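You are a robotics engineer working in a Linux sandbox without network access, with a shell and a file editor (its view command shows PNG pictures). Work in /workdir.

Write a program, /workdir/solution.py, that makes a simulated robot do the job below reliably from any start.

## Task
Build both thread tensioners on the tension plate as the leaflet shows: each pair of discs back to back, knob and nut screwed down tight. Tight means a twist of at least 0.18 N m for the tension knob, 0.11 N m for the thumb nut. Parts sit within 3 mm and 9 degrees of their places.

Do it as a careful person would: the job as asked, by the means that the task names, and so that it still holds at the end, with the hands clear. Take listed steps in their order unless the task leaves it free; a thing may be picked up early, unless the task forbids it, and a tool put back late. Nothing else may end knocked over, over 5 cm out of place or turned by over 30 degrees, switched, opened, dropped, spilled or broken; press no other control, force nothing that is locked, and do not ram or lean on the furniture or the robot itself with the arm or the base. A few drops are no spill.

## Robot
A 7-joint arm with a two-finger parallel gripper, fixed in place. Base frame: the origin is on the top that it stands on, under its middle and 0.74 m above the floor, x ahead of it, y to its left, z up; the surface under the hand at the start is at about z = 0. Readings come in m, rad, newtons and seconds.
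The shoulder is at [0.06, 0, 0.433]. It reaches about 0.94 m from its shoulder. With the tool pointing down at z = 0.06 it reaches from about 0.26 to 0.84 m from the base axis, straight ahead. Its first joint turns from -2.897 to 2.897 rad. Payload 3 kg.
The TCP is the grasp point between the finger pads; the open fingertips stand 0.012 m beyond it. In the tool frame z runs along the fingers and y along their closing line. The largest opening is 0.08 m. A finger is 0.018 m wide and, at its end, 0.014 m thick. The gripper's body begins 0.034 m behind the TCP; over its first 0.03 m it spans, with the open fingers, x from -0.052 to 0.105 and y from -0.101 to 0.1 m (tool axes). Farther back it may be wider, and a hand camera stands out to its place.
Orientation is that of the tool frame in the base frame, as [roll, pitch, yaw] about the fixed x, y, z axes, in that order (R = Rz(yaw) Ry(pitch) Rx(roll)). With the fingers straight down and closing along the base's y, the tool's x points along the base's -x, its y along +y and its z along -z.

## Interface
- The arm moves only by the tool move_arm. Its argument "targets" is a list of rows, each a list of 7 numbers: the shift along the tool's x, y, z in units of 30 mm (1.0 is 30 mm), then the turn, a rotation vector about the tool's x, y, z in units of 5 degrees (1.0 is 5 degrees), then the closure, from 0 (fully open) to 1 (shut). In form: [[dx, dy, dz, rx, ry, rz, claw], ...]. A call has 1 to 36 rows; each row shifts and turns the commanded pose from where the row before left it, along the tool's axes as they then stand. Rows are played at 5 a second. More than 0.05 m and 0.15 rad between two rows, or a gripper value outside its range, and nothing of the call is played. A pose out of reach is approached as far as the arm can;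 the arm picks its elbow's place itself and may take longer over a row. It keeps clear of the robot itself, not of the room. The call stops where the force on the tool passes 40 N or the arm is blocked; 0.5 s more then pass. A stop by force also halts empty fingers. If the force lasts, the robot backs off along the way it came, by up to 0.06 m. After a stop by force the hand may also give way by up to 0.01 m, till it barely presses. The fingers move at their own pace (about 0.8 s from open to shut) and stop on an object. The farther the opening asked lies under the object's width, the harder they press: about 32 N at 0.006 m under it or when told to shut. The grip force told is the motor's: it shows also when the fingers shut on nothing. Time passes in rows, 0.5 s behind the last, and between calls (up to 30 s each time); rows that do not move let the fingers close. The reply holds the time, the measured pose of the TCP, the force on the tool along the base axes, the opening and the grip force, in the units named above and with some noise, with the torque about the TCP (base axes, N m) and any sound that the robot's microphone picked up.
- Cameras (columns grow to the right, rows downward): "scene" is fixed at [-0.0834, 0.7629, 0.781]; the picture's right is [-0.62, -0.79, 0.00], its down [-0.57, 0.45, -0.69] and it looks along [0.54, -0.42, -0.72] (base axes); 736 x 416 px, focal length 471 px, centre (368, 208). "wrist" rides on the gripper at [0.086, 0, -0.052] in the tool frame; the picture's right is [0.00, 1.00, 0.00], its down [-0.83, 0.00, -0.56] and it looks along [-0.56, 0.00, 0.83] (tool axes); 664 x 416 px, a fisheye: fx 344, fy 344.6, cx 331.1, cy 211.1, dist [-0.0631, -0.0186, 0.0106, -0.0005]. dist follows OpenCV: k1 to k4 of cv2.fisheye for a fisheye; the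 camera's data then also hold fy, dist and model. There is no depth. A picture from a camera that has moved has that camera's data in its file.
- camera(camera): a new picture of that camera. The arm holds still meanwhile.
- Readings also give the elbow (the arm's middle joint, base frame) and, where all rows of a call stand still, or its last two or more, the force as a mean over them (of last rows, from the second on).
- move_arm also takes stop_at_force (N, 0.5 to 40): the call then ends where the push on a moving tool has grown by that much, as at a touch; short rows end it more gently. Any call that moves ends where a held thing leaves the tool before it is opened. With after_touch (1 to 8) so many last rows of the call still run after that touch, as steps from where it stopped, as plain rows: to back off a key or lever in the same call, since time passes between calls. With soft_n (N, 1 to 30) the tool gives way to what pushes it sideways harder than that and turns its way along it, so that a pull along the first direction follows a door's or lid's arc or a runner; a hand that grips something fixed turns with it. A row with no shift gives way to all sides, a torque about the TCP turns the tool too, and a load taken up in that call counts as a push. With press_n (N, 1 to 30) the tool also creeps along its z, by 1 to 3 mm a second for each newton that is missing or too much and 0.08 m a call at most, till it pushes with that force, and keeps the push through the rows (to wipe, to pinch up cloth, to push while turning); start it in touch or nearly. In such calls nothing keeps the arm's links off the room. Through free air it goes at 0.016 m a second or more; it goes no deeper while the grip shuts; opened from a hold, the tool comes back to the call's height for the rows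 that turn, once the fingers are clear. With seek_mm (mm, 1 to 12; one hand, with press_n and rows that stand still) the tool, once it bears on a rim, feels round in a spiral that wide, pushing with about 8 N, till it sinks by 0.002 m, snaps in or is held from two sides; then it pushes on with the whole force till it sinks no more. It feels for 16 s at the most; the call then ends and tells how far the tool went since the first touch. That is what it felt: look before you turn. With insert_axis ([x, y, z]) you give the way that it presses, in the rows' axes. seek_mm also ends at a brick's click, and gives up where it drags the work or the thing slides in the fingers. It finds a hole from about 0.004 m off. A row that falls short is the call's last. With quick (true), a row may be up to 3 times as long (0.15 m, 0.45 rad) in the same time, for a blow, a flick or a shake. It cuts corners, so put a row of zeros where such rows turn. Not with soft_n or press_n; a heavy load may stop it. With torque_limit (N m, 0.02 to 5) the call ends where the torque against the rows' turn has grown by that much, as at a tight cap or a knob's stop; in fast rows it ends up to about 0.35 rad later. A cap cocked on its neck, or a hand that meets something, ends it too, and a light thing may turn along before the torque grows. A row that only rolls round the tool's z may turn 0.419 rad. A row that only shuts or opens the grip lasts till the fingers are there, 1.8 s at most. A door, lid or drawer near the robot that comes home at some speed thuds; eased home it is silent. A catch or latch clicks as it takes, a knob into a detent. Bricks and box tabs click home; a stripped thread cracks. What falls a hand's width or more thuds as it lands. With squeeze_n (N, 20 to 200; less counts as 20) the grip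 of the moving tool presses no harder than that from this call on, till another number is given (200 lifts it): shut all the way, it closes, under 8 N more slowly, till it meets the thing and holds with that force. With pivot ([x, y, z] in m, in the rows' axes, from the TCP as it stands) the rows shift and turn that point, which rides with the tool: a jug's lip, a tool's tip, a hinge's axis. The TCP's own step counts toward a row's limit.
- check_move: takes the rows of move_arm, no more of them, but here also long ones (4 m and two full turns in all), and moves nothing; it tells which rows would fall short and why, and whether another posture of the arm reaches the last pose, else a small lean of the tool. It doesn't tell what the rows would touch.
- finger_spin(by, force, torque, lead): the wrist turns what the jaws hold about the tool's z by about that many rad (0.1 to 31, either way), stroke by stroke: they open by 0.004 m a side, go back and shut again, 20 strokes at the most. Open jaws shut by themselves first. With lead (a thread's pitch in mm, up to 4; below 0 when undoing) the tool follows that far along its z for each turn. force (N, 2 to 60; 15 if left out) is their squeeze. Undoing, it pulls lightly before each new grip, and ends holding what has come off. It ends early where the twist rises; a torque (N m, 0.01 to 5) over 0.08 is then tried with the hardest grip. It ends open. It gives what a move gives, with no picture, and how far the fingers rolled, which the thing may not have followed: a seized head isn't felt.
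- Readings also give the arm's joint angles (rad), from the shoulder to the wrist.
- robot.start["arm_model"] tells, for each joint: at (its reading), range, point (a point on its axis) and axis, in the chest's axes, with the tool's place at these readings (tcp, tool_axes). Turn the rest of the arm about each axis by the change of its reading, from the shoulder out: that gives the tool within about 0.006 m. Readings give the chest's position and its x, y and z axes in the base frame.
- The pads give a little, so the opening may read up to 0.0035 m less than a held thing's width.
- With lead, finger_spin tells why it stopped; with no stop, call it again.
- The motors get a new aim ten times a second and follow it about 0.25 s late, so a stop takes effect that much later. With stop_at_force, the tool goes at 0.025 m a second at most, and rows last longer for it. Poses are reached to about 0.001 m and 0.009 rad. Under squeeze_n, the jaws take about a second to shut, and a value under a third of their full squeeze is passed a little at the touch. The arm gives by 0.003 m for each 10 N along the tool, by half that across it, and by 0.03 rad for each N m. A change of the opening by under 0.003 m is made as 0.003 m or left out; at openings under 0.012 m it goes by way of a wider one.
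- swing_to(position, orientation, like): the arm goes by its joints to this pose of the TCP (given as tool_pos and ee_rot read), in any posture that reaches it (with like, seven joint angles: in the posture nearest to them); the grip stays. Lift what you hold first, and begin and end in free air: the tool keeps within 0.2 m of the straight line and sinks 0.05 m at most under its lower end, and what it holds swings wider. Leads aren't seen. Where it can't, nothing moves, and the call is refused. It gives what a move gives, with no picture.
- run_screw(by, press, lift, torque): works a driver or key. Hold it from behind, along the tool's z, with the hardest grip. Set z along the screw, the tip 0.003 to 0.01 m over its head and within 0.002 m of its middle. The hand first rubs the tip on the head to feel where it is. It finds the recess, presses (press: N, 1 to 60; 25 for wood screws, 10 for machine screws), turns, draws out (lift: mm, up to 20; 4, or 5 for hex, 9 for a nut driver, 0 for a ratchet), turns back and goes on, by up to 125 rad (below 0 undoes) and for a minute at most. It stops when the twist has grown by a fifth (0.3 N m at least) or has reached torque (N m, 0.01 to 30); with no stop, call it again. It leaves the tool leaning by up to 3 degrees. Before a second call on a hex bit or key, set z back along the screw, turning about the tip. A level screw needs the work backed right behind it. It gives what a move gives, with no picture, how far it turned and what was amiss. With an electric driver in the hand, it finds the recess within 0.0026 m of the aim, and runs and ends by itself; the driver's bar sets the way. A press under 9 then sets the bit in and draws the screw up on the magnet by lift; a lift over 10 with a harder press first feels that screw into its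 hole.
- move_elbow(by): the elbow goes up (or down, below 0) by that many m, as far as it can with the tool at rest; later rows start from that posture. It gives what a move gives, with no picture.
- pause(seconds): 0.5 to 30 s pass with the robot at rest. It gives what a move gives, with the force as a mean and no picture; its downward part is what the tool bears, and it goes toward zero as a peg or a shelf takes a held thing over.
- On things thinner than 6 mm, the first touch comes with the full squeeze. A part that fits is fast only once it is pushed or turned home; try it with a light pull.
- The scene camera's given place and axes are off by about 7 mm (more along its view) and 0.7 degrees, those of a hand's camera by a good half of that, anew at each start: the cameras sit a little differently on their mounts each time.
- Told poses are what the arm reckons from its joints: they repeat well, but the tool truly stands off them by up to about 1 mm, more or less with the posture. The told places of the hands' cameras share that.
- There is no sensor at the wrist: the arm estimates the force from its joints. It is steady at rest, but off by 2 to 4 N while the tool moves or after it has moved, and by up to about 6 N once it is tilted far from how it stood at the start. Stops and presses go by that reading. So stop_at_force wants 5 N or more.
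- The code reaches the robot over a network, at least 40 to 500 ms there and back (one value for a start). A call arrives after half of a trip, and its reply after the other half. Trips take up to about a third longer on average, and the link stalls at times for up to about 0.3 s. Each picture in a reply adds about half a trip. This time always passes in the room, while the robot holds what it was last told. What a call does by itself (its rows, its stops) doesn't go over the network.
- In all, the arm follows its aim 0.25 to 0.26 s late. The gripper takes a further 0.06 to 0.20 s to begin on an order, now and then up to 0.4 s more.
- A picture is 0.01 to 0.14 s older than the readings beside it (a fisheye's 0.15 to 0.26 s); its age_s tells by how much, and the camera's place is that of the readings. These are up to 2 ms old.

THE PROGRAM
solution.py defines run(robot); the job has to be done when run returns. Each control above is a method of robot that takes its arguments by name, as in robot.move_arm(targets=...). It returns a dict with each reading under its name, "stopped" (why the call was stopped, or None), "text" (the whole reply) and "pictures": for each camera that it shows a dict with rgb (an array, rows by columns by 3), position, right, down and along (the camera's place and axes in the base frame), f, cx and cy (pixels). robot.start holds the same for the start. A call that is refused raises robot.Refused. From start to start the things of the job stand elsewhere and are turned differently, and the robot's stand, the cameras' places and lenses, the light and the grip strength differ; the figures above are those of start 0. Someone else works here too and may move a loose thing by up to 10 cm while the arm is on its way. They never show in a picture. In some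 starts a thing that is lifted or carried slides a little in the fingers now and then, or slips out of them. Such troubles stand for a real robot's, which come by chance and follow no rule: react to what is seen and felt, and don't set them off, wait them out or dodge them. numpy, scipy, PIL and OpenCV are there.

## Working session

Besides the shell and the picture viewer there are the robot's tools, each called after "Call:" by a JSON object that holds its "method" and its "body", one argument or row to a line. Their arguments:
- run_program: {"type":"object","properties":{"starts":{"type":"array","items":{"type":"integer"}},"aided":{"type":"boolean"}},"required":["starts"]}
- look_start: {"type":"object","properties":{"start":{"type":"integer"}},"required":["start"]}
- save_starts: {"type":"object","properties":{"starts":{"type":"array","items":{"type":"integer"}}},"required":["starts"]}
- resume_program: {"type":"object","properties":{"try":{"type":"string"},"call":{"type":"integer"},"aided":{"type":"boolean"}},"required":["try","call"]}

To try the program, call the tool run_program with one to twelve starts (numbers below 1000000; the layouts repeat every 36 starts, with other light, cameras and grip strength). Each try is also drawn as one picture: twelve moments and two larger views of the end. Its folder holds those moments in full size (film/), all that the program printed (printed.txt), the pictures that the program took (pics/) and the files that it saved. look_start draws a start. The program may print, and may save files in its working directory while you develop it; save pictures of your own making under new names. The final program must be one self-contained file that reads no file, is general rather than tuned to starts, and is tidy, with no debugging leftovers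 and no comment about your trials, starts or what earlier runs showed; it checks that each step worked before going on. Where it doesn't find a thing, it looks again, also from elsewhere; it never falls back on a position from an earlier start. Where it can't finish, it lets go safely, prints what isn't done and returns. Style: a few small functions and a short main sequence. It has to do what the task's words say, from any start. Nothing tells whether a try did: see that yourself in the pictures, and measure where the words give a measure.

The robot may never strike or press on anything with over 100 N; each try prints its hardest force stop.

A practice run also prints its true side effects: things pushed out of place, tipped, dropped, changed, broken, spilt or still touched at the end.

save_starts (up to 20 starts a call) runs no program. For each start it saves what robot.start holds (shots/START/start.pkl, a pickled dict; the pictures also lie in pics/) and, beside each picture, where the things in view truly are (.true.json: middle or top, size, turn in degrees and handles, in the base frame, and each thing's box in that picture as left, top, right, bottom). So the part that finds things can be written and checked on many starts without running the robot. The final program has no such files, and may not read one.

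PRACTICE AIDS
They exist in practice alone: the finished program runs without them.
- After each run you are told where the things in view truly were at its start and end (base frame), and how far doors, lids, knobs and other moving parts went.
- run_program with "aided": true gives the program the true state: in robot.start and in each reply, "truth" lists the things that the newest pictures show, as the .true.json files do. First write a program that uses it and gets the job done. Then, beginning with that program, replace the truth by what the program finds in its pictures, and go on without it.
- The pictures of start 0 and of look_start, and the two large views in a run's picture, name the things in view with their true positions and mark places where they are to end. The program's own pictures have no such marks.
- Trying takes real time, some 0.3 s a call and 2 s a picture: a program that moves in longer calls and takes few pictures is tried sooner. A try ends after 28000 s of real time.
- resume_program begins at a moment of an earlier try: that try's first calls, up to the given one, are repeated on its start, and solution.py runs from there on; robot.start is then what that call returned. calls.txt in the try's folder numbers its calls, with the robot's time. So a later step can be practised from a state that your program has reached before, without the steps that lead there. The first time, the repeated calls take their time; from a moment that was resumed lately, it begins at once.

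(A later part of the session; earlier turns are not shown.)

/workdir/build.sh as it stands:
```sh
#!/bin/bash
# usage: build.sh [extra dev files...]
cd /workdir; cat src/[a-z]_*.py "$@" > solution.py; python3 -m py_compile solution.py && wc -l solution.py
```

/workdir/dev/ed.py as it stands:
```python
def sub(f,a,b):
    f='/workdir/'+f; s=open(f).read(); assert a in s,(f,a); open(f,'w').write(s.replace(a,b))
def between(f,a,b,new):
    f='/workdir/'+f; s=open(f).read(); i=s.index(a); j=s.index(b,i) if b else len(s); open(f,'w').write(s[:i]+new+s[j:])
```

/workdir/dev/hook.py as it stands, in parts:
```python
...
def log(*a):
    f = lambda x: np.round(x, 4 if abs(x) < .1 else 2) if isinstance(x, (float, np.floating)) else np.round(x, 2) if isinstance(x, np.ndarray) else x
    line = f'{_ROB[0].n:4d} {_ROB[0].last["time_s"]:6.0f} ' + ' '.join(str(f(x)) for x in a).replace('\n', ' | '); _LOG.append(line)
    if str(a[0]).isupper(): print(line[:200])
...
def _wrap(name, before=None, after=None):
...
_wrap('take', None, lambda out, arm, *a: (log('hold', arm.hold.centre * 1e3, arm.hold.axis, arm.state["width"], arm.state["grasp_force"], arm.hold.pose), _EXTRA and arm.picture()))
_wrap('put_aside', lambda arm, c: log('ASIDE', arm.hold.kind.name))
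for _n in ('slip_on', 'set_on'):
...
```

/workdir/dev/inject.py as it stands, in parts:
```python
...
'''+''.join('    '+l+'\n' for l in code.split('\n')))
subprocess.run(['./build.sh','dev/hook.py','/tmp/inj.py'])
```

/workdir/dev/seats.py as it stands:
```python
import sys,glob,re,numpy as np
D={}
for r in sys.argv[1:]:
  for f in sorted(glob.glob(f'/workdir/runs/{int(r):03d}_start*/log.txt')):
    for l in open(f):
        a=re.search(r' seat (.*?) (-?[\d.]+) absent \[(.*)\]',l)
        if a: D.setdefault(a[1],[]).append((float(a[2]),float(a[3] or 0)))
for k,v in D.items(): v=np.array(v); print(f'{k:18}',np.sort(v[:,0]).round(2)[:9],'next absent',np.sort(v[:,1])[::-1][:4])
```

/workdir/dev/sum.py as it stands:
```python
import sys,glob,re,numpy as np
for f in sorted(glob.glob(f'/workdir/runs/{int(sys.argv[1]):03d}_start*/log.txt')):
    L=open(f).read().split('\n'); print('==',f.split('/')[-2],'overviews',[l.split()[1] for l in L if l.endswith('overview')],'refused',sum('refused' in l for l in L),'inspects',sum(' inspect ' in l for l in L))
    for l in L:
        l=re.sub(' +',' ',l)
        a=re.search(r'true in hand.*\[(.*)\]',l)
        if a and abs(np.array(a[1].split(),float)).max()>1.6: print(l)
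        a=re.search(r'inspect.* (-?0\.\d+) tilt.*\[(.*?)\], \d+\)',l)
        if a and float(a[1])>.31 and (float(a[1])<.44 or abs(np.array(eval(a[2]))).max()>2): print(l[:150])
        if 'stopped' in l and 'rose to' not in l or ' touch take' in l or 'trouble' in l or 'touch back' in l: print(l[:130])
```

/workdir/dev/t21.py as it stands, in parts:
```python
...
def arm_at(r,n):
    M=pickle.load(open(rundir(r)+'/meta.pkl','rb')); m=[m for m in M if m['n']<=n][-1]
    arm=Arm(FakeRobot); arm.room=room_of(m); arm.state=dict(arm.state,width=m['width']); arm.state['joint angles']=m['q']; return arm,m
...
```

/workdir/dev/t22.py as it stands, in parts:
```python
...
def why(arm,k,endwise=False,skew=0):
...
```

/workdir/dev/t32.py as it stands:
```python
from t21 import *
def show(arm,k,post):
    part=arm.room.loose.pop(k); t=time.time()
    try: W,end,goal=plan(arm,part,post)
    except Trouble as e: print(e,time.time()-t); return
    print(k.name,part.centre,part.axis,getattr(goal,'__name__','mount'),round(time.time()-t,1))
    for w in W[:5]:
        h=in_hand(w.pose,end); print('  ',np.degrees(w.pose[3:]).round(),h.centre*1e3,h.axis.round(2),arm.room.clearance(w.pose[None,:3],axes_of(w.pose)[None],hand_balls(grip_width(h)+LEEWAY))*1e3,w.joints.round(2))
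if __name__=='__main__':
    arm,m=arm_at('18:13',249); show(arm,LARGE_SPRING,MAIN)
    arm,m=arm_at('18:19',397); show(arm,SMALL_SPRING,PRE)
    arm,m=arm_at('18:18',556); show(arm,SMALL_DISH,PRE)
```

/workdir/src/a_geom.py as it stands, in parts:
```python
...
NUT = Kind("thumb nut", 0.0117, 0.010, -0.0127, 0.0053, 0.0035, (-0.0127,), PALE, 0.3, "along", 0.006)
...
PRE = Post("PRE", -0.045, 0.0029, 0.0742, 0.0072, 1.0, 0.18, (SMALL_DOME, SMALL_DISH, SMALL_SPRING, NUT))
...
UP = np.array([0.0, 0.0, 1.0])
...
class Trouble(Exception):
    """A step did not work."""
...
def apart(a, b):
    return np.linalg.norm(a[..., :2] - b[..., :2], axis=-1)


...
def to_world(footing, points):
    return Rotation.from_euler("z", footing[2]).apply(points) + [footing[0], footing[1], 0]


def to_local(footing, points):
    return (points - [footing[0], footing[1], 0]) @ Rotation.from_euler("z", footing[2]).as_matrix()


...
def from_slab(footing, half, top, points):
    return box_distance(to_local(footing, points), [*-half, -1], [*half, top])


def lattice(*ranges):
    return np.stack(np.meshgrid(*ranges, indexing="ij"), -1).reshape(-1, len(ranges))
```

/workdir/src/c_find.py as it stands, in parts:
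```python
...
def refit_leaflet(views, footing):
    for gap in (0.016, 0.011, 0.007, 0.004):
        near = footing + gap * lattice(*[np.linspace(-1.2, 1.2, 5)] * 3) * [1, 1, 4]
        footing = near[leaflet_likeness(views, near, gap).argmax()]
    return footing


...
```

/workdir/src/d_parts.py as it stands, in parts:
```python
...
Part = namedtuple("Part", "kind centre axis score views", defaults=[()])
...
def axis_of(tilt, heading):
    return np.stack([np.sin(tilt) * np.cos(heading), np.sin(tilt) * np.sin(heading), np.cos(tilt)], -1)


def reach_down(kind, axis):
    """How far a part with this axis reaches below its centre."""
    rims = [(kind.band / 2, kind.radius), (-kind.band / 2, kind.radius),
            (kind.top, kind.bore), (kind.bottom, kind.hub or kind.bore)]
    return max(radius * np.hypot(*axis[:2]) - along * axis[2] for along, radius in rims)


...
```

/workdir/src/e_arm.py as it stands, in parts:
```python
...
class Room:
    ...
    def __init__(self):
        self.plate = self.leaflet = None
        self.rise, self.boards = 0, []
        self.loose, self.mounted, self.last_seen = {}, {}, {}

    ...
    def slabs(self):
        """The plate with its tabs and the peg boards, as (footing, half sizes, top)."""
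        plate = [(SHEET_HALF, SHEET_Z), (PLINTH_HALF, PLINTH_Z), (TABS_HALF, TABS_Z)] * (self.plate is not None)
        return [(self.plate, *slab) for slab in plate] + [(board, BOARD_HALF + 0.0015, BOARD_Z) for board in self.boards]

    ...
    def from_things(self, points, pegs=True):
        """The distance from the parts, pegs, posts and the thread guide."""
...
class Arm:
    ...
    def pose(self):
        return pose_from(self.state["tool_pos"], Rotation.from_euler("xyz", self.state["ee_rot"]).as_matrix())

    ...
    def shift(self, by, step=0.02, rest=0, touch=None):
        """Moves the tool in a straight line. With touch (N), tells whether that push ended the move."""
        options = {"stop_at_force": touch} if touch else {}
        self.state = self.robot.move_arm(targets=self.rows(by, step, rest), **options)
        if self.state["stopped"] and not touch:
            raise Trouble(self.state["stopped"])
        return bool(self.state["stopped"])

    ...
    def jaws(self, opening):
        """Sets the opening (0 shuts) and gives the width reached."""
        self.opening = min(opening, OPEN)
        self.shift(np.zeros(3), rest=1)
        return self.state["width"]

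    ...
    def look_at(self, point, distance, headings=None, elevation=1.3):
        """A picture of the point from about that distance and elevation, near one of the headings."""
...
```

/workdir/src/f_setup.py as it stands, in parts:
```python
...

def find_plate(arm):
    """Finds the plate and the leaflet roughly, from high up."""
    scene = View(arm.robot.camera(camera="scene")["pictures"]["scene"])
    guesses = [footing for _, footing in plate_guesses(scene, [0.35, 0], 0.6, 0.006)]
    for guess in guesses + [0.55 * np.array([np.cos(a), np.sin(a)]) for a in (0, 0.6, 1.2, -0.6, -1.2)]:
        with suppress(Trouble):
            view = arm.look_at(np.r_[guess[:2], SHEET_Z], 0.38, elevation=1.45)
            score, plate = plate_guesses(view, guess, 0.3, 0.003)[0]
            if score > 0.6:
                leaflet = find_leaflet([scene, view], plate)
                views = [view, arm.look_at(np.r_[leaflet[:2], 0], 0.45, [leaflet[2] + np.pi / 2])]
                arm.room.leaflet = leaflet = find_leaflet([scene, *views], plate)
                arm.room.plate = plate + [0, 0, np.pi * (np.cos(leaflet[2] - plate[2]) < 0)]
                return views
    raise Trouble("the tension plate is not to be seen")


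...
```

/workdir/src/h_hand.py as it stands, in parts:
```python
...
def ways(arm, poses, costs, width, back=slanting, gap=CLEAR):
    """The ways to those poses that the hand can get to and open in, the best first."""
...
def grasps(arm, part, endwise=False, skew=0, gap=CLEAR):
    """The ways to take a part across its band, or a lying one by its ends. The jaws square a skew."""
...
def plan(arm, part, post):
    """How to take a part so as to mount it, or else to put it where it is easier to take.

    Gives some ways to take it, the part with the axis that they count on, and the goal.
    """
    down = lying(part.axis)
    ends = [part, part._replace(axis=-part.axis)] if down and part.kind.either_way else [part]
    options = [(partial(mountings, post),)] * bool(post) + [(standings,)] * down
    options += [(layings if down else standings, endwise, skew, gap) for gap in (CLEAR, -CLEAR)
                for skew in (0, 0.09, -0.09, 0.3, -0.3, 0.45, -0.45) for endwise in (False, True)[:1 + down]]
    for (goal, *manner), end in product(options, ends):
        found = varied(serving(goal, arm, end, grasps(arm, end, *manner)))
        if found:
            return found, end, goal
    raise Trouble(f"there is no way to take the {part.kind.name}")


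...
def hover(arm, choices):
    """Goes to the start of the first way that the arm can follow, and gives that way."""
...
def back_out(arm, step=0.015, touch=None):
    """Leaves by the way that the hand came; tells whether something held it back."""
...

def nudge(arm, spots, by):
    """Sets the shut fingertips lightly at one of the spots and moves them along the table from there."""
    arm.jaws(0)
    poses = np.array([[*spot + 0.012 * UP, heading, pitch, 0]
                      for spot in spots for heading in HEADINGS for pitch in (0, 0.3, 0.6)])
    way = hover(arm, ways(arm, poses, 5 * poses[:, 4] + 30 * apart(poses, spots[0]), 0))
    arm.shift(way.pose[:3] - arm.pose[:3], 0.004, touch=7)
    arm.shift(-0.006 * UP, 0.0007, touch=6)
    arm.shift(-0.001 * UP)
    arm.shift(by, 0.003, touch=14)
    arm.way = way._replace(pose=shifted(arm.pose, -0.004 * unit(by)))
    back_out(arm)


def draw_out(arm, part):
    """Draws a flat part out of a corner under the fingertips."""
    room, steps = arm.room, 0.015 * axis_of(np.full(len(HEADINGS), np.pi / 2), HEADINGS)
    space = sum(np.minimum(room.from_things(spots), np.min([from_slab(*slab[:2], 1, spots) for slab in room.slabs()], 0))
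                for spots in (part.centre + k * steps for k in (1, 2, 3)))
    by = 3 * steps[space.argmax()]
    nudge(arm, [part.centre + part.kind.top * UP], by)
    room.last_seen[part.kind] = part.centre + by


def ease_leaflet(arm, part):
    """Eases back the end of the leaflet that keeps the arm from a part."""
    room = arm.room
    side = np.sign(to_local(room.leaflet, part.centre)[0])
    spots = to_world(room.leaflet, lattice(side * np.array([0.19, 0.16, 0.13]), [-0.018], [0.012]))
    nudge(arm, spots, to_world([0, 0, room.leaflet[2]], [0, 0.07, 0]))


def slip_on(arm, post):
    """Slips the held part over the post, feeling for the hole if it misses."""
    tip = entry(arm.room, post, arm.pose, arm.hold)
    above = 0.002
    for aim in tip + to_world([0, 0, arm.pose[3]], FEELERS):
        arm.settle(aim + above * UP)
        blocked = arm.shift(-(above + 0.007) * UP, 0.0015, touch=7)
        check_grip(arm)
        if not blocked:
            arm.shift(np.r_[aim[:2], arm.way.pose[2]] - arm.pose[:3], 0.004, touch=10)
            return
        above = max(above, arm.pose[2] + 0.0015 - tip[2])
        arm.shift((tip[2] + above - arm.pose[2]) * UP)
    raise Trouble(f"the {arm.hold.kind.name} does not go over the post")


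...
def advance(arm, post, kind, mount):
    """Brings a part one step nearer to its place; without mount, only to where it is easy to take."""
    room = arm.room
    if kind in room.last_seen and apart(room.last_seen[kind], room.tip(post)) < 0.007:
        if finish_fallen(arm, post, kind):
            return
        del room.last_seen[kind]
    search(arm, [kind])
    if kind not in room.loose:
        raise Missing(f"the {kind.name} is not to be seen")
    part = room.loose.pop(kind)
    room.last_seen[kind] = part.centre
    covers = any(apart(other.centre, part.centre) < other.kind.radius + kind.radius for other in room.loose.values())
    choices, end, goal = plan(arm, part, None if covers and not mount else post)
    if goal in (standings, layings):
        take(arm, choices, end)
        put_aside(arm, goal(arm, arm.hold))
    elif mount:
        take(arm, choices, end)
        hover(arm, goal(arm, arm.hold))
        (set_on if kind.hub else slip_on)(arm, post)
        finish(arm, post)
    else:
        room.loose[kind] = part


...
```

Call:
{"method": "run_program", "body": {
  "starts": [67],
  "aided": true
}}

```text
start 67: the program ran to its end; ended at 52 s after 29 calls; force stops 0; side effects: none; picture: runs/029_start67/film.png
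truly, at the start (base frame, m): felt washer middle [0.238, 0.387, 0.021], turned 160.0 degrees; large tension disc middle [0.368, 0.34, 0.017], turned 160.0 degrees; large tension disc middle [0.722, 0.354, 0.021], turned 179.0 degrees; pressure collar middle [0.327, 0.429, 0.023], turned 160.0 degrees; large coil spring middle [0.642, 0.42, 0.008], turned -31.0 degrees; scale ring middle [0.442, 0.381, 0.006], turned -46.0 degrees; small tension disc middle [0.79, 0.284, 0.017], turned 179.0 degrees; small tension disc middle [0.392, 0.406, 0.021], turned 160.0 degrees; small coil spring middle [0.52, 0.441, 0.012], turned -15.0 degrees; tension knob middle [0.154, 0.321, 0.011], turned 178.0 degrees; thumb nut middle [0.881, 0.124, 0.009], turned -104.0 degrees; leaflet middle [0.575, 0.075, 0.133], turned -171.0 degrees; peg board middle [0.315, 0.396, 0.012], turned 160.0 degrees; peg board middle [0.79, 0.319, 0.012], turned 179.0 degrees
truly, at the end (base frame, m): felt washer middle [0.238, 0.387, 0.021], turned 160.0 degrees; large tension disc middle [0.368, 0.34, 0.017], turned 160.0 degrees; large tension disc middle [0.722, 0.354, 0.021], turned 179.0 degrees; pressure collar middle [0.327, 0.429, 0.023], turned 160.0 degrees; large coil spring middle [0.642, 0.42, 0.008], turned -31.0 degrees; scale ring middle [0.459, 0.398, 0.006], turned -46.0 degrees; small tension disc middle [0.79, 0.284, 0.017], turned 179.0 degrees; small tension disc middle [0.392, 0.406, 0.021], turned 160.0 degrees; small coil spring middle [0.52, 0.441, 0.012], turned -15.0 degrees; tension knob middle [0.154, 0.321, 0.011], turned 178.0 degrees; thumb nut middle [0.881, 0.124, 0.009], turned -104.0 degrees; peg board middle [0.79, 0.319, 0.012], turned 179.0 degrees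; leaflet middle [0.572, 0.039, 0.133], turned -179.0 degrees
   5      7 NUDGE [441.6  381.2   24.1    1.31   0.     0.  ] [1.9, 0.7, 0.1] None
   6      9 NUDGE [441.8  381.4   24.1    1.31   0.     0.  ] [1.3, -0.6, -0.5] stopped in row 5: the force on the tool changed by as much as was asked; the commanded pose now lies on the row's line, 
   7     10 NUDGE [441.9  381.5   24.1    1.31   0.     0.  ] [0.9, -1.0, 1.4] None
   8     14 NUDGE [472.5  412.7   24.3    1.31   0.     0.  ] [-0.9, -0.1, 2.7] None
(array([0.4583, 0.3982, 0.0053]), array([-0.0236,  0.0343,  0.9991]), np.float64(0.5250763985329329))
  22     40 NUDGE [742.   215.5   24.2    1.83   0.6   -0.  ] [2.3, -1.3, 0.8] None
  23     42 NUDGE [743.   215.8   18.3    1.83   0.6   -0.  ] [2.0, -0.1, 0.7] None
  24     43 NUDGE [742.7  215.6   16.9    1.83   0.6   -0.  ] [2.8, -0.3, 1.1] None
  25     48 NUDGE [755.8  149.1   20.9    1.83   0.6   -0.  ] [0.8, 2.7, 9.0] None
cpu 5 wall 47 sim 52.1 calls 29 pics 3
```

```bash
cd /workdir && export OMP_NUM_THREADS=1 && python3 - <<'E'
import sys; sys.path.insert(0,'dev')
from ed import *
f='src/h_hand.py'
between(f,'def nudge(','def slip_on','''def nudge(arm, spots, by):
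    """Sets the shut fingertips lightly at one of the spots and moves them along the table from there."""
    arm.jaws(0)
    poses = np.array([[*spot + 0.012 * UP, heading, pitch, 0]
                      for spot in spots for heading in HEADINGS for pitch in (0, 0.3, 0.6)])
    way = hover(arm, ways(arm, poses, 5 * poses[:, 4] + 30 * apart(poses, spots[0]), 0))
    arm.shift(way.pose[:3] - arm.pose[:3], 0.004, touch=7)
    arm.shift(-0.007 * UP, 0.0007, touch=6)
    arm.shift(by - 0.001 * UP, 0.003, touch=14)
    arm.way = way._replace(pose=arm.pose)
    back_out(arm)


def draw_out(arm, part):
    """Draws a flat part out of a corner under the fingertips; tells whether it is such a part."""
    if part.kind.band > 0.6 * part.kind.radius:
        return False
    room, steps = arm.room, 0.015 * axis_of(*lattice([np.pi / 2], HEADINGS).T)
    spots = part.centre + np.array([steps, 2 * steps, 3 * steps])
    space = np.min([room.from_things(spots)] + [from_slab(*slab[:2], 1, spots) for slab in room.slabs()], 0)
    step = steps[space.sum(0).argmax()]
    nudge(arm, [part.centre + reach_down(part.kind, -part.axis) * UP], 3 * step)
    room.last_seen[part.kind] = part.centre + 2 * step
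    return True


def ease_leaflet(arm, part):
    """Eases one end of the leaflet back, only once, if that lets the arm get at a part; tells whether it did."""
    room, footing = arm.room, arm.room.leaflet
    side = np.sign(to_local(footing, part.centre)[0])
    room.leaflet = eased = np.r_[to_world(footing, [0, 0.036, 0])[:2], footing[2] + 0.14 * side]
    helps = not room.eased and any(grasps(arm, part))
    room.leaflet = footing
    if helps:
        room.eased = True
        spots = to_world(footing, lattice([0.195 * side, 0.18 * side], [-0.018], [0.012]))
        nudge(arm, spots, to_world([0, 0, footing[2]], [0, 0.07, 0]))
        room.leaflet = eased
        room.leaflet = refit_leaflet([face_leaflet(arm, eased)], eased)
    return helps


''')
sub(f,'''    Gives some ways to take it, the part with the axis that they count on, and the goal.''','''    Gives some ways to take it, the part with the axis that they count on, and the goal, if there is any.''')
sub(f,'''    raise Trouble(f"there is no way to take the {part.kind.name}")
''','''    return [], part, None
''')
sub(f,'''    if goal in (standings, layings):
''','''    if goal is None:
        if not (ease_leaflet(arm, part) or draw_out(arm, part)):
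            raise Trouble(f"there is no way to take the {kind.name}")
    elif goal in (standings, layings):
''')
sub('src/e_arm.py','self.rise, self.boards = 0, []','self.rise, self.boards, self.eased = 0, [], False')
f='src/f_setup.py'
sub(f,'def find_plate(arm):','''def face_leaflet(arm, leaflet):
    return arm.look_at(np.r_[leaflet[:2], 0], 0.45, [leaflet[2] + np.pi / 2])


def find_plate(arm):''')
sub(f,'views = [view, arm.look_at(np.r_[leaflet[:2], 0], 0.45, [leaflet[2] + np.pi / 2])]','views = [view, face_leaflet(arm, leaflet)]')
E
cat > dev/t43.py <<'E'
from t32 import *
from t22 import why
arm,m=arm_at('26:67',137); L=arm.room.leaflet
nut=Part(NUT,np.array([.881,.124,.0127]),UP,.6)
y=np.radians(181); T=np.r_[to_world([.572,.039,y],[0,-.0965,0])[:2],y]; y=np.radians(189); T0=np.r_[to_world([.575,.075,y],[0,-.0965,0])[:2],y]
print(L,T0,T,to_local(T0,np.r_[T[:2],0]))
for F in (T,np.r_[to_world(L,[0,.036,0])[:2],L[2]-.14],np.r_[to_world(L,[0,.042,0])[:2],L[2]-.165]):
    arm.room.leaflet=F; arm.room.loose[NUT]=nut; why(arm,NUT); arm.room.loose[NUT]=nut; show(arm,NUT,PRE)
E
timeout 400 python3 dev/t43.py
```

```text
[0.5588 0.1642 3.3183] [0.5599 0.1703 3.2987] [0.5703 0.1355 3.159 ] [-0.0048  0.036   0.    ]
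thumb nut [0.881  0.124  0.0127] [0. 0. 1.] plate [-0.3563  0.1902  0.0127] leaf [-0.3104  0.0169  0.0127] 5760 ik 837 free [2902 3984 5690] 1998 both 11 0 0
   [165.  30.   0.] [-0.006   0.      0.0105] [0.0037 0.0098 0.0403] [ 0.     0.    -0.13   0.052] [ 0.0037  0.004   0.0027  0.0014  0.0001 -0.0013 -0.0026 -0.0039]
   [165.  30.   0.] [-0.006  0.     0.009] [0.0029 0.0085 0.0403] [ 0.     0.    -0.13   0.052] [ 0.0029  0.0047  0.0034  0.0021  0.0008 -0.0005 -0.0019 -0.0032]
   [165.  30.   0.] [-0.003  0.     0.009] [0.0029 0.007  0.0395] [ 0.     0.    -0.13   0.052] [ 0.0029  0.0022  0.0009 -0.0004 -0.0017 -0.003  -0.0043 -0.0057]
thumb nut [0.881  0.124  0.0127] [0. 0. 1.] mount 15.1
thumb nut [0.881  0.124  0.0127] [0. 0. 1.] plate [-0.3563  0.1902  0.0127] leaf [-0.3155  0.0164  0.0127] 5760 ik 837 free [3121 3984 5690] 2177 both 19 0 0
   [165.  30.   0.] [-0.006   0.      0.0105] [0.0053 0.0098 0.0403] [ 0.     0.    -0.13   0.052] [ 0.0053  0.0078  0.0065  0.0052  0.0039  0.0026  0.0013 -0.    ]
   [165.  30.   0.] [-0.003   0.      0.0105] [0.0053 0.0083 0.0393] [ 0.     0.    -0.13   0.052] [ 0.0053  0.0053  0.004   0.0027  0.0014  0.0001 -0.0012 -0.0025]
   [165.  30.   0.] [-0.006  0.     0.009] [0.0045 0.0085 0.0403] [ 0.     0.    -0.13   0.052] [0.0045 0.0072 0.0072 0.0059 0.0046 0.0033 0.002  0.0007]
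thumb nut [0.881  0.124  0.0127] [0. 0. 1.] standings 8.2
   [169.  30.   0.] [-6.   0.  10.5] [ 0.5  -0.   -0.87] [1.1542] [ 0.52  1.43 -0.53  1.03  0.61  0.33 -2.95]
thumb nut [0.881  0.124  0.0127] [0. 0. 1.] plate [-0.3563  0.1902  0.0127] leaf [-0.3148  0.0025  0.0127] 5760 ik 837 free [3348 3984 5690] 2357 both 29 22 3
   [165.  30.   0.] [-0.006   0.      0.0105] [0.0101 0.0098 0.0403] [-0.0092  0.0157  0.012   0.    ] [0.0098 0.0087 0.0074 0.0061 0.0048 0.0035 0.0022 0.0008]
   [165.  30.   0.] [-0.006  0.     0.009] [0.0108 0.0085 0.0403] [-0.0092  0.0157  0.012   0.    ] [0.0085 0.0095 0.0081 0.0068 0.0055 0.0042 0.0029 0.0016]
   [165.  30.   0.] [-0.003   0.      0.0105] [0.0076 0.0083 0.0393] [ 0.     0.078 -0.078  0.028] [ 0.0076  0.0062  0.0049  0.0036  0.0023  0.001  -0.0003 -0.0017]
thumb nut [0.881  0.124  0.0127] [0. 0. 1.] standings 2.2
   [180.  20.   0.] [ 6.  -0.   7.5] [ 0.34  0.   -0.94] [2.2013] [ 0.35  1.39 -0.32  0.96  0.42  0.51 -3.13]
```

```bash
cd /workdir && export OMP_NUM_THREADS=1 && python3 - <<'E'
import sys; sys.path.insert(0,'dev')
from ed import *
f='src/h_hand.py'
between(f,'def ease_leaflet','def slip_on','''def ease_leaflet(arm, part):
    """Eases one end of the leaflet back, only once, if it keeps the arm from a part; tells whether it did."""
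    room, footing = arm.room, arm.room.leaflet
    side = np.sign(to_local(footing, part.centre)[0])
    push = to_world([0, 0, footing[2]], [0, 0.08, 0])
    slide = np.r_[0.52 * push[:2], 0.165 * side]
    room.leaflet = footing + 1.3 * slide
    helps = not room.eased and any(grasps(arm, part))
    room.leaflet = footing
    if helps:
        room.eased = True
        nudge(arm, to_world(footing, lattice([0.2 * side, 0.19 * side], [-0.018], [0.012])), push)
        room.leaflet = footing + slide
        room.leaflet = refit_leaflet([face_leaflet(arm, room.leaflet)], room.leaflet)
    return helps


''')
sub('dev/hook.py',"_wrap('put_aside'","_wrap('ease_leaflet', None, lambda out, arm, p: log('EASE', out, arm.room.leaflet * [1e3, 1e3, 57.3]))\n_wrap('put_aside'")
E
timeout 100 python3 dev/inject.py 26:67 137 'room.last_seen[NUT]=np.array([.881,.124,.0127])
for post,k in ((MAIN,RING),(PRE,NUT))*3: handle(arm,post,k,mount=False)
print("\n".join(l[:150] for l in _LOG if any(w in l for w in ("plan","inspect","hold","touch","refused"))))'
```

```text
1645 solution.py
```

Call:
{"method": "run_program", "body": {
  "starts": [67],
  "aided": true
}}

```text
start 67: the program ran to its end; ended at 172 s after 78 calls; force stops 0; side effects: none; picture: runs/030_start67/film.png
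truly, at the start (base frame, m): felt washer middle [0.238, 0.387, 0.021], turned 160.0 degrees; large tension disc middle [0.368, 0.34, 0.017], turned 160.0 degrees; large tension disc middle [0.722, 0.354, 0.021], turned 179.0 degrees; pressure collar middle [0.327, 0.429, 0.023], turned 160.0 degrees; large coil spring middle [0.642, 0.42, 0.008], turned -31.0 degrees; scale ring middle [0.442, 0.381, 0.006], turned -46.0 degrees; small tension disc middle [0.79, 0.284, 0.017], turned 179.0 degrees; small tension disc middle [0.392, 0.406, 0.021], turned 160.0 degrees; small coil spring middle [0.52, 0.441, 0.012], turned -15.0 degrees; tension knob middle [0.154, 0.321, 0.011], turned 178.0 degrees; thumb nut middle [0.881, 0.124, 0.009], turned -104.0 degrees; leaflet middle [0.575, 0.075, 0.133], turned -171.0 degrees; peg board middle [0.315, 0.396, 0.012], turned 160.0 degrees; peg board middle [0.79, 0.319, 0.012], turned 179.0 degrees
truly, at the end (base frame, m): felt washer middle [0.238, 0.387, 0.021], turned 160.0 degrees; large tension disc middle [0.368, 0.34, 0.017], turned 160.0 degrees; large tension disc middle [0.722, 0.354, 0.021], turned 179.0 degrees; pressure collar middle [0.327, 0.429, 0.023], turned 160.0 degrees; large coil spring middle [0.642, 0.42, 0.008], turned -31.0 degrees; scale ring middle [0.46, 0.398, 0.006], turned -43.0 degrees; small tension disc middle [0.79, 0.284, 0.017], turned 179.0 degrees; small tension disc middle [0.392, 0.406, 0.021], turned 160.0 degrees; small coil spring middle [0.52, 0.441, 0.012], turned -15.0 degrees; tension knob middle [0.154, 0.321, 0.011], turned 178.0 degrees; thumb nut middle [0.324, 0.565, 0.009], turned -43.0 degrees; peg board middle [0.315, 0.396, 0.012], turned 160.0 degrees
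   1      1 EASE False [558.8  164.2  190.14]
   5     20 NUDGE [441.4  381.    24.1    1.31   0.     0.  ] [1.6, -0.7, 1.2] None
   6     22 NUDGE [441.6  381.2   24.1    1.31   0.     0.  ] [2.6, 0.0, -0.5] stopped in row 6: the force on the tool changed by as much as was asked; the commanded pose now lies on the row's line, a
   7     26 NUDGE [472.8  412.8   24.2    1.31   0.01  -0.  ] [-1.6, -1.8, 3.9] None
  20     61 NUDGE [752.6  217.4   24.6    1.84   0.6    0.  ] [3.9, 0.2, 2.0] None
  21     64 NUDGE [752.5  217.2   17.5    1.84   0.6    0.  ] [2.2, -0.2, 2.3] None
  22     70 NUDGE [765.5  140.4   19.6    1.83   0.6    0.  ] [2.8, 2.7, 8.3] None
  27     78 EASE True [569.11 128.05 179.72]
  65    152 ASIDE thumb nut
   1      1 plan mount [441.32 381.57   4.68] [0. 0. 1.]
   6     22 touch nudge [ 0.28 -0.37 -0.08]
  16     37 inspect [0.881, 0.124, 0.013] thumb nut 0.63 tilt 0 [0, 1] ('thumb nut', [0.4, 0.5, 0.0], 0)
  16     37 plan mount [881.41 124.54  12.7 ] [0. 0. 1.]
  42    110 inspect [0.463, 0.403, 0.005] scale ring 0.55 tilt 4 [3, 4, 5, 6] ('scale ring', [-0.5, 0.6, 1.1], 0)
  42    110 plan mount [459.61 398.63   5.58] [-0.06 -0.    1.  ]
  50    129 inspect [0.881, 0.125, 0.013] thumb nut 0.56 tilt 0 [7, 8] ('thumb nut', [-0.2, 0.6, 0.1], 0)
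  50    129 plan standings [880.84 124.63  12.81] [0. 0. 1.]
  65    152 hold [6.   0.   7.49] [ 0.34  0.   -0.94] 0.0236 21.7 [0.87 0.13 0.02 3.14 0.35 0.  ]
  78    172 inspect [0.324, 0.564, 0.01] thumb nut 0.55 tilt 0 [10, 11] ('thumb nut', [-0.7, 0.7, 0.0], 0)
  78    172 plan mount [459.61 398.63   5.58] [-0.06 -0.    1.  ]
  78    172 plan mount [323.29 565.7   12.74] [0. 0. 1.]
cpu 53 wall 164 sim 171.7 calls 78 pics 12
```

```bash
cd /workdir && ./build.sh dev/hook.py && grep -n '^_DROP\|^_EXTRA' solution.py
```

```text
1631 solution.py
1590:_EXTRA = False
1598:_DROP = False
```

Call:
{"method": "run_program", "body": {
  "starts": [103,85,91,73,95,74],
  "aided": true
}}

```text
start 103: the program ran to its end; ended at 978 s after 511 calls; force stops 0; side effects: none; picture: runs/031_start103/film.png
truly, at the start (base frame, m): felt washer middle [0.238, 0.387, 0.021], turned 160.0 degrees; large tension disc middle [0.368, 0.34, 0.017], turned 160.0 degrees; large tension disc middle [0.722, 0.354, 0.021], turned 179.0 degrees; pressure collar middle [0.327, 0.429, 0.023], turned 160.0 degrees; large coil spring middle [0.642, 0.42, 0.008], turned -31.0 degrees; scale ring middle [0.442, 0.381, 0.006], turned -46.0 degrees; small tension disc middle [0.79, 0.284, 0.017], turned 179.0 degrees; small tension disc middle [0.392, 0.406, 0.021], turned 160.0 degrees; small coil spring middle [0.52, 0.441, 0.012], turned -15.0 degrees; tension knob middle [0.154, 0.321, 0.011], turned 178.0 degrees; thumb nut middle [0.881, 0.124, 0.009], turned -104.0 degrees; peg board middle [0.315, 0.396, 0.012], turned 160.0 degrees
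truly, at the end (base frame, m): large tension disc middle [0.49, 0.315, 0.044], turned 162.0 degrees; large tension disc middle [0.49, 0.314, 0.05], turned -165.0 degrees; pressure collar middle [0.49, 0.316, 0.054], turned 161.0 degrees; scale ring middle [0.49, 0.315, 0.08], turned -60.0 degrees; small tension disc middle [0.571, 0.315, 0.039], turned -76.0 degrees; small tension disc middle [0.57, 0.315, 0.045], turned 116.0 degrees; small coil spring middle [0.57, 0.315, 0.056], turned -60.0 degrees; tension knob middle [0.49, 0.315, 0.097], turned 156.0 degrees; thumb nut middle [0.57, 0.315, 0.077], turned 43.0 degrees; leaflet middle [0.569, 0.034, 0.133], turned 180.0 degrees; peg board middle [0.79, 0.319, 0.012], turned 179.0 degrees; peg board middle [0.315, 0.397, 0.012], turned 160.0 degrees
 127    199 EASE False [559.4  167.2  189.73]
 132    222 NUDGE [441.3  381.5   24.6    1.31  -0.    -0.  ] [0.6, 0.2, 0.9] None
 133    224 NUDGE [441.5  381.5   24.5    1.31  -0.    -0.  ] [0.6, 0.5, 1.2] stopped in row 3: the force on the tool changed by as much as was asked; the commanded pose now lies on the row's line, as
 134    228 NUDGE [472.3  412.7   24.     1.31   0.    -0.  ] [-2.0, -1.3, 5.5] None
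 140    254 NUDGE [754.2  219.2   24.8    1.83   0.6   -0.  ] [-0.1, 0.6, 0.7] None
 141    257 NUDGE [754.5  220.3   17.3    1.83   0.6   -0.  ] [-0.7, 0.9, 0.8] None
 142    263 NUDGE [767.5  143.5   19.9    1.83   0.6    0.  ] [-2.3, 3.9, 8.6] None
 147    272 EASE True [570.62 129.2  179.45]
 321    493 POKE scale ring [ 0.12  0.04 -0.43] 0.0317
 473    780 ASIDE thumb nut
Both tensioners are built and tight.
cpu 114 wall 1018 sim 977.8 calls 511 pics 72

start 85: the program ran to its end; ended at 1215 s after 546 calls; force stops 0; side effects: none; picture: runs/031_start85/film.png
truly, at the start (base frame, m): felt washer middle [0.259, 0.003, 0.021], turned -163.0 degrees; large tension disc middle [0.391, 0.043, 0.017], turned -163.0 degrees; large tension disc middle [0.546, 0.482, 0.021], turned -152.0 degrees; pressure collar middle [0.305, 0.09, 0.023], turned -163.0 degrees; large coil spring middle [0.646, 0.583, 0.007], turned 28.0 degrees; scale ring middle [0.387, 0.167, 0.006], turned -153.0 degrees; small tension disc middle [0.639, 0.452, 0.017], turned -152.0 degrees; small tension disc middle [0.371, 0.11, 0.021], turned -163.0 degrees; small coil spring middle [0.361, 0.255, 0.012], turned 147.0 degrees; tension knob middle [0.546, 0.183, 0.011], turned 24.0 degrees; thumb nut middle [0.735, 0.361, 0.009], turned -6.0 degrees; leaflet middle [0.686, 0.017, 0.133], turned -137.0 degrees; peg board middle [0.315, 0.057, 0.012], turned -163.0 degrees; peg board middle [0.623, 0.483, 0.012], turned -152.0 degrees
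truly, at the end (base frame, m): large tension disc middle [0.477, 0.216, 0.044], turned -134.0 degrees; large tension disc middle [0.477, 0.216, 0.05], turned -152.0 degrees; pressure collar middle [0.478, 0.216, 0.054], turned -133.0 degrees; scale ring middle [0.477, 0.216, 0.08], turned -154.0 degrees; small tension disc middle [0.534, 0.273, 0.039], turned -108.0 degrees; small tension disc middle [0.534, 0.272, 0.045], turned 166.0 degrees; small coil spring middle [0.533, 0.272, 0.056], turned 103.0 degrees; tension knob middle [0.477, 0.216, 0.097], turned 14.0 degrees; thumb nut middle [0.534, 0.272, 0.077], turned 20.0 degrees; peg board middle [0.623, 0.483, 0.012], turned -152.0 degrees; leaflet middle [0.686, 0.017, 0.133], turned -137.0 degrees; peg board middle [0.315, 0.057, 0.012], turned -163.0 degrees
 332    619 ASIDE large spring
Both tensioners are built and tight.
cpu 125 wall 1209 sim 1214.8 calls 546 pics 96

start 91: the program ran to its end; ended at 1322 s after 646 calls; force stops 0; side effects: none; picture: runs/031_start91/film.png
truly, at the start (base frame, m): felt washer middle [0.354, -0.179, 0.021], turned -120.0 degrees; large tension disc middle [0.422, -0.059, 0.017], turned -120.0 degrees; large tension disc middle [0.571, 0.315, 0.021], turned -127.0 degrees; pressure collar middle [0.327, -0.085, 0.023], turned -120.0 degrees; large coil spring middle [0.775, 0.41, 0.008], turned -177.0 degrees; scale ring middle [0.421, -0.161, 0.006], turned -106.0 degrees; small tension disc middle [0.668, 0.328, 0.017], turned -127.0 degrees; small tension disc middle [0.361, -0.025, 0.021], turned -120.0 degrees; small coil spring middle [0.56, 0.193, 0.006], turned 35.0 degrees; tension knob middle [0.271, 0.085, 0.011], turned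 138.0 degrees; thumb nut middle [0.711, 0.117, 0.009], turned -122.0 degrees; peg board middle [0.357, -0.102, 0.012], turned -120.0 degrees; leaflet middle [0.607, -0.183, 0.133], turned -133.0 degrees; peg board middle [0.64, 0.349, 0.012], turned -127.0 degrees
truly, at the end (base frame, m): large tension disc middle [0.477, 0.075, 0.044], turned -75.0 degrees; large tension disc middle [0.477, 0.075, 0.05], turned -128.0 degrees; pressure collar middle [0.478, 0.075, 0.054], turned -76.0 degrees; scale ring middle [0.478, 0.075, 0.08], turned -61.0 degrees; small tension disc middle [0.534, 0.131, 0.039], turned -172.0 degrees; small tension disc middle [0.534, 0.131, 0.045], turned -105.0 degrees; small coil spring middle [0.534, 0.131, 0.056], turned 4.0 degrees; tension knob middle [0.477, 0.074, 0.097], turned -63.0 degrees; thumb nut middle [0.534, 0.131, 0.077], turned -37.0 degrees; peg board middle [0.64, 0.349, 0.012], turned -127.0 degrees; leaflet middle [0.607, -0.183, 0.133], turned -133.0 degrees; peg board middle [0.357, -0.102, 0.012], turned -120.0 degrees
 567   1038 ASIDE small spring
Both tensioners are built and tight.
cpu 186 wall 1363 sim 1322.3 calls 646 pics 117

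start 73: the program ran to its end; ended at 1792 s after 982 calls; force stops 0; side effects: none; picture: runs/031_start73/film.png
truly, at the start (base frame, m): felt washer middle [0.071, -0.301, 0.021], turned -144.0 degrees; large tension disc middle [0.183, -0.22, 0.017], turned -144.0 degrees; large tension disc middle [0.525, -0.295, 0.021], turned 179.0 degrees; pressure collar middle [0.086, -0.204, 0.023], turned -144.0 degrees; large coil spring middle [0.507, -0.18, 0.008], turned -4.0 degrees; scale ring middle [0.125, -0.384, 0.006], turned 110.0 degrees; small tension disc middle [0.593, -0.366, 0.017], turned 179.0 degrees; small tension disc middle [0.142, -0.163, 0.021], turned -144.0 degrees; small coil spring middle [0.431, -0.235, 0.012], turned -92.0 degrees; tension knob middle [0.076, -0.497, 0.011], turned -28.0 degrees; thumb nut middle [0.709, -0.319, 0.012], turned -112.0 degrees; peg board middle [0.593, -0.331, 0.012], turned 179.0 degrees
truly, at the end (base frame, m): large tension disc middle [0.29, -0.285, 0.044], turned -144.0 degrees; large tension disc middle [0.29, -0.284, 0.05], turned 164.0 degrees; pressure collar middle [0.29, -0.285, 0.054], turned -101.0 degrees; large coil spring middle [0.29, -0.285, 0.066], turned -34.0 degrees; scale ring middle [0.29, -0.285, 0.08], turned 125.0 degrees; small tension disc middle [0.37, -0.285, 0.039], turned 74.0 degrees; small tension disc middle [0.371, -0.285, 0.045], turned -87.0 degrees; small coil spring middle [0.37, -0.285, 0.056], turned -78.0 degrees; tension knob middle [0.29, -0.285, 0.097], turned -37.0 degrees; thumb nut middle [0.331, -0.266, 0.037], turned -130.0 degrees; peg board middle [0.593, -0.331, 0.012], turned 179.0 degrees; leaflet middle [0.428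, -0.569, 0.133], turned -171.0 degrees
 190    350 ASIDE thumb nut
 418    749 POKE lower small disc [-0.55 -0.28 -0.6 ] 0.0249
 507    899 ASIDE thumb nut
dev limit
cpu 336 wall 1812 sim 1791.8 calls 982 pics 221

start 95: the program ran to its end; ended at 841 s after 421 calls; force stops 0; side effects: none; picture: runs/031_start95/film.png
truly, at the start (base frame, m): felt washer middle [0.305, 0.091, 0.021], turned 118.0 degrees; large tension disc middle [0.369, -0.031, 0.017], turned 118.0 degrees; large tension disc middle [0.579, -0.314, 0.021], turned 138.0 degrees; pressure collar middle [0.399, 0.063, 0.023], turned 118.0 degrees; large coil spring middle [0.727, -0.488, 0.008], turned 57.0 degrees; scale ring middle [0.338, 0.139, 0.014], turned -105.0 degrees; small tension disc middle [0.584, -0.413, 0.017], turned 138.0 degrees; small tension disc middle [0.431, 0.002, 0.021], turned 118.0 degrees; small coil spring middle [0.676, -0.454, 0.02], turned 169.0 degrees; tension knob middle [0.457, -0.333, 0.011], turned -16.0 degrees; thumb nut middle [0.679, -0.234, 0.009], turned -36.0 degrees; leaflet middle [0.235, -0.422, 0.133], turned 145.0 degrees
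truly, at the end (base frame, m): large tension disc middle [0.428, -0.194, 0.044], turned 103.0 degrees; large tension disc middle [0.427, -0.194, 0.05], turned 154.0 degrees; pressure collar middle [0.427, -0.195, 0.054], turned 104.0 degrees; scale ring middle [0.427, -0.194, 0.08], turned -166.0 degrees; small tension disc middle [0.484, -0.251, 0.039], turned 138.0 degrees; small tension disc middle [0.484, -0.251, 0.045], turned 73.0 degrees; small coil spring middle [0.485, -0.251, 0.056], turned -176.0 degrees; tension knob middle [0.428, -0.194, 0.097], turned -6.0 degrees; thumb nut middle [0.484, -0.251, 0.077], turned 11.0 degrees; peg board middle [0.608, -0.387, 0.012], turned 138.0 degrees; leaflet middle [0.235, -0.422, 0.133], turned 145.0 degrees; peg board middle [0.368, 0.047, 0.012], turned 118.0 degrees
Both tensioners are built and tight.
cpu 66 wall 852 sim 841.0 calls 421 pics 63

start 74: the program ran to its end; ended at 903 s after 440 calls; force stops 0; side effects: none; picture: runs/031_start74/film.png
truly, at the start (base frame, m): felt washer middle [0.372, -0.058, 0.021], turned -138.0 degrees; large tension disc middle [0.475, 0.034, 0.017], turned -138.0 degrees; large tension disc middle [0.693, 0.302, 0.021], turned -145.0 degrees; pressure collar middle [0.377, 0.04, 0.023], turned -138.0 degrees; large coil spring middle [0.697, 0.515, 0.008], turned -108.0 degrees; scale ring middle [0.446, -0.055, 0.006], turned -98.0 degrees; small tension disc middle [0.789, 0.285, 0.017], turned -145.0 degrees; small tension disc middle [0.428, 0.086, 0.021], turned -138.0 degrees; small coil spring middle [0.544, 0.402, 0.012], turned 140.0 degrees; tension knob middle [0.315, 0.129, 0.011], turned -39.0 degrees; thumb nut middle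 [0.433, 0.362, 0.009], turned 58.0 degrees; peg board middle [0.4, 0.014, 0.012], turned -138.0 degrees; leaflet middle [0.649, -0.075, 0.133], turned -129.0 degrees
truly, at the end (base frame, m): large tension disc middle [0.513, 0.18, 0.044], turned -138.0 degrees; large tension disc middle [0.512, 0.18, 0.05], turned 170.0 degrees; pressure collar middle [0.512, 0.18, 0.054], turned -109.0 degrees; scale ring middle [0.513, 0.18, 0.08], turned -38.0 degrees; small tension disc middle [0.569, 0.237, 0.039], turned 35.0 degrees; small tension disc middle [0.569, 0.237, 0.045], turned -93.0 degrees; small coil spring middle [0.569, 0.237, 0.056], turned 155.0 degrees; tension knob middle [0.513, 0.18, 0.097], turned -48.0 degrees; thumb nut middle [0.569, 0.237, 0.077], turned -68.0 degrees; peg board middle [0.769, 0.314, 0.012], turned -145.0 degrees; leaflet middle [0.649, -0.075, 0.133], turned -129.0 degrees; peg board middle [0.4, 0.014, 0.012], turned -138.0 degrees
Both tensioners are built and tight.
cpu 79 wall 855 sim 902.6 calls 440 pics 62
```

```bash
cd /workdir && export OMP_NUM_THREADS=1 && python3 dev/seats.py 31; grep -h proud runs/031*/log.txt | awk '{print $5,$6}' | sort | tr '\n' ';'; echo; grep -n 'thumb nut\|overview' runs/031_start73/log.txt | sed 's/  */ /g' | cut -c1-170 | head -40; python3 dev/sum.py 31 | grep -v 'thumb nut.*tilt' | cut -c1-150
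```

```text
felt washer        [0.83 0.86 0.87 0.87 0.87 0.87] next absent [0.05 0.05 0.04 0.03]
lower large disc   [0.39 0.4  0.41 0.41 0.46 0.55] next absent [0.06 0.05 0.05 0.04]
upper large disc   [0.23 0.26 0.27 0.3  0.48 0.49] next absent [0.05 0.05 0.05 0.04]
pressure collar    [0.47 0.55 0.57 0.66 0.67 0.94] next absent [0.05 0.05 0.05 0.05]
large spring       [0.17 0.21 0.27 0.3  0.33 0.34] next absent [0.04 0.04 0.04 0.04]
scale ring         [0.31 0.35 0.44 0.48 0.51 0.54] next absent [0.08 0.05 0.04 0.04]
tension knob       [0.71 0.76 0.8  0.81 0.82 1.05] next absent [0.07 0.06 0.05 0.05]
lower small disc   [1.05 1.08 1.09 1.12 1.13 1.14] next absent [0.08 0.06 0.05 0.05]
upper small disc   [0.48 0.54 0.58 0.59 0.6  0.65] next absent [0.08 0.07 0.06 0.05]
small spring       [0.4  0.44 0.47 0.57 0.58 0.58] next absent [0.09 0.08 0.07 0.06]
thumb nut          [0.27 0.42 0.48 0.51 0.62] next absent [0.1  0.07 0.06 0.05]
knob -0.0005;knob -0.0015;knob -0.0015;knob -0.002;knob -0.0025;knob 0.0;nut -0.001;nut -0.0015;nut 0.0;nut 0.0;nut 0.001;
1: 25 38 overview
12: 133 234 inspect [0.668, -0.375, 0.018] thumb nut 0.12 tilt 90 [37, 38] ('small tension disc', [72.6, -15.5, 2.7], 180)
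13: 140 248 inspect [0.206, -0.065, 0.012] thumb nut 0.1 tilt 89 [39, 40] ('small tension disc', [55.7, 101.9, -9.4], 0)
14: 154 277 inspect [0.714, -0.317, 0.012] thumb nut 0.37 tilt 88 [41, 42, 43, 44] ('thumb nut', [2.0, 0.9, -0.3], 94)
15: 161 291 inspect [0.6, -0.303, 0.018] thumb nut 0.11 tilt 90 [45, 46] ('peg board', [-3.0, 42.4, 7.7], 0)
16: 167 303 inspect [0.04, -0.247, 0.018] thumb nut 0.1 tilt 90 [47, 48] ('pressure collar', [-57.1, -37.2, -3.3], 0)
17: 167 303 inspect [0.208, -0.049, 0.012] thumb nut 0.11 tilt 90 [39, 40] ('small tension disc', [71.7, 130.2, -9.3], 0)
18: 175 321 inspect [0.184, -0.091, 0.012] thumb nut 0.0859 tilt 90 [49, 50] ('small tension disc', [21.7, 72.3, -9.3], 0)
19: 175 321 inspect [0.494, -0.189, 0.012] thumb nut 0.13 tilt 90 [31, 32] ('large coil spring', [-12.8, -6.2, 3.8], 0)
24: 175 321 advance thumb nut False
28: 190 350 ASIDE thumb nut
29: 209 382 inspect [0.476, -0.085, 0.01] thumb nut 0.42 tilt 90 [52, 53, 54, 55] ('thumb nut', [1.7, 1.0, -0.1], 94)
103: 486 865 advance thumb nut True
104: 492 873 inspect [0.476, -0.085, 0.01] thumb nut 0.2 tilt 82 [78, 79] ('thumb nut', [10.5, 12.8, -0.8], 94)
108: 507 899 ASIDE thumb nut
109: 522 929 inspect [0.33, -0.265, 0.038] thumb nut 0.3 tilt 92 [81, 82] ('thumb nut', [-13.8, 17.0, 2.9], 0)
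110: 522 929 overview
111: 556 984 inspect [0.096, -0.201, 0.018] thumb nut 0.12 tilt 88 [92, 93] ('peg board', [-17.3, 26.3, 7.5], 0)
112: 563 997 inspect [0.152, -0.161, 0.018] thumb nut 0.11 tilt 90 [94, 95] ('peg board', [40.6, 68.7, 7.7], 0)
113: 570 1012 inspect [0.036, -0.249, 0.018] thumb nut 0.0978 tilt 90 [96, 97] ('peg board', [-78.3, -13.8, 7.7], 0)
114: 577 1027 inspect [0.534, -0.289, 0.018] thumb nut 0.11 tilt 90 [98, 99] ('peg board', [-66.2, 33.7, 7.7], 0)
115: 585 1045 inspect [0.192, -0.225, 0.018] thumb nut 0.11 tilt 92 [100, 101] ('peg board', [81.1, 7.6, 7.9], 0)
116: 592 1059 inspect [0.598, -0.287, 0.018] thumb nut 0.1 tilt 89 [102, 103] ('peg board', [0.2, 36.3, 7.7], 0)
117: 600 1076 inspect [0.18, -0.155, 0.012] thumb nut 0.15 tilt 89 [104, 105] ('peg board', [78.4, 80.7, -0.4], 0)
118: 600 1076 overview
119: 644 1152 inspect [0.6, -0.371, 0.018] thumb nut 0.0783 tilt 89 [118, 119] ('peg board', [-0.7, -39.4, 7.6], 0)
120: 650 1162 inspect [0.6, -0.303, 0.018] thumb nut 0.0937 tilt 89 [120, 121] ('peg board', [-3.0, 30.4, 7.7], 0)
121: 656 1171 inspect [0.67, -0.371, 0.018] thumb nut 0.0959 tilt 89 [122, 123] ('peg board', [68.6, -35.5, 7.7], 0)
122: 662 1180 inspect [0.534, -0.301, 0.018] thumb nut 0.11 tilt 89 [124, 125] ('peg board', [-67.4, 34.4, 7.6], 0)
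123: 670 1197 inspect [0.078, -0.207, 0.018] thumb nut 0.12 tilt 91 [126, 127] ('peg board', [-17.1, 26.7, 7.8], 0)
124: 678 1213 inspect [0.192, -0.225, 0.018] thumb nut 0.1 tilt 88 [128, 129] ('peg board', [77.4, 10.8, 7.5], 0)
125: 684 1224 inspect [0.062, -0.301, 0.018] thumb nut 0.11 tilt 90 [130, 131] ('peg board', [-27.1, -70.3, 7.7], 0)
126: 690 1234 inspect [0.022, -0.245, 0.018] thumb nut 0.1 tilt 90 [132, 133] ('peg board', [-74.3, -15.2, 7.7], 0)
127: 697 1248 inspect [0.43, -0.267, 0.012] thumb nut 0.26 tilt 97 [134, 135] ('small tension disc', [68.1, 3.6, -21.7], 180)
128: 697 1248 inspect [0.696, -0.389, 0.012] thumb nut 0.13 tilt 92 [122, 123] ('peg board', [101.9, -53.3, -0.1], 0)
129: 703 1261 inspect [0.398, -0.311, 0.032] thumb nut 0.3 tilt 86 [136, 137] ('small tension disc', [11.1, -21.4, 0.5], 180)
130: 703 1261 inspect [0.094, -0.201, 0.018] thumb nut 0.14 tilt 89 [126, 127] ('peg board', [-12.3, 32.8, 7.7], 0)
131: 703 1261 inspect [0.43, -0.251, 0.012] thumb nut 0.14 tilt 88 [134, 135] ('small tension disc', [70.4, 51.0, -27.4], 180)
132: 709 1275 inspect [0.694, -0.279, 0.018] thumb nut 0.13 tilt 91 [138, 139] ('peg board', [111.0, 55.9, -0.3], 0)
133: 709 1275 overview
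== 031_start103 overviews ['30'] refused 0 inspects 15
 133 224 NUDGE [441.5 381.5 24.5 1.31 -0. -0. ] [0.6, 0.5, 1.2] stopped in row 3: the force on the tool changed by as much as was 
== 031_start73 overviews ['38', '929', '1076', '1275', '1615', '1777'] refused 0 inspects 76
== 031_start74 overviews ['36'] refused 0 inspects 11
== 031_start85 overviews ['38', '321'] refused 0 inspects 22
== 031_start91 overviews ['46', '371'] refused 0 inspects 33
 155 273 inspect [0.559, 0.195, 0.012] small spring 0.42 tilt 91 [43, 44, 45, 46] ('small coil spring', [0.4, 0.8, -0.4], 90)
== 031_start95 overviews ['32'] refused 0 inspects 11
```

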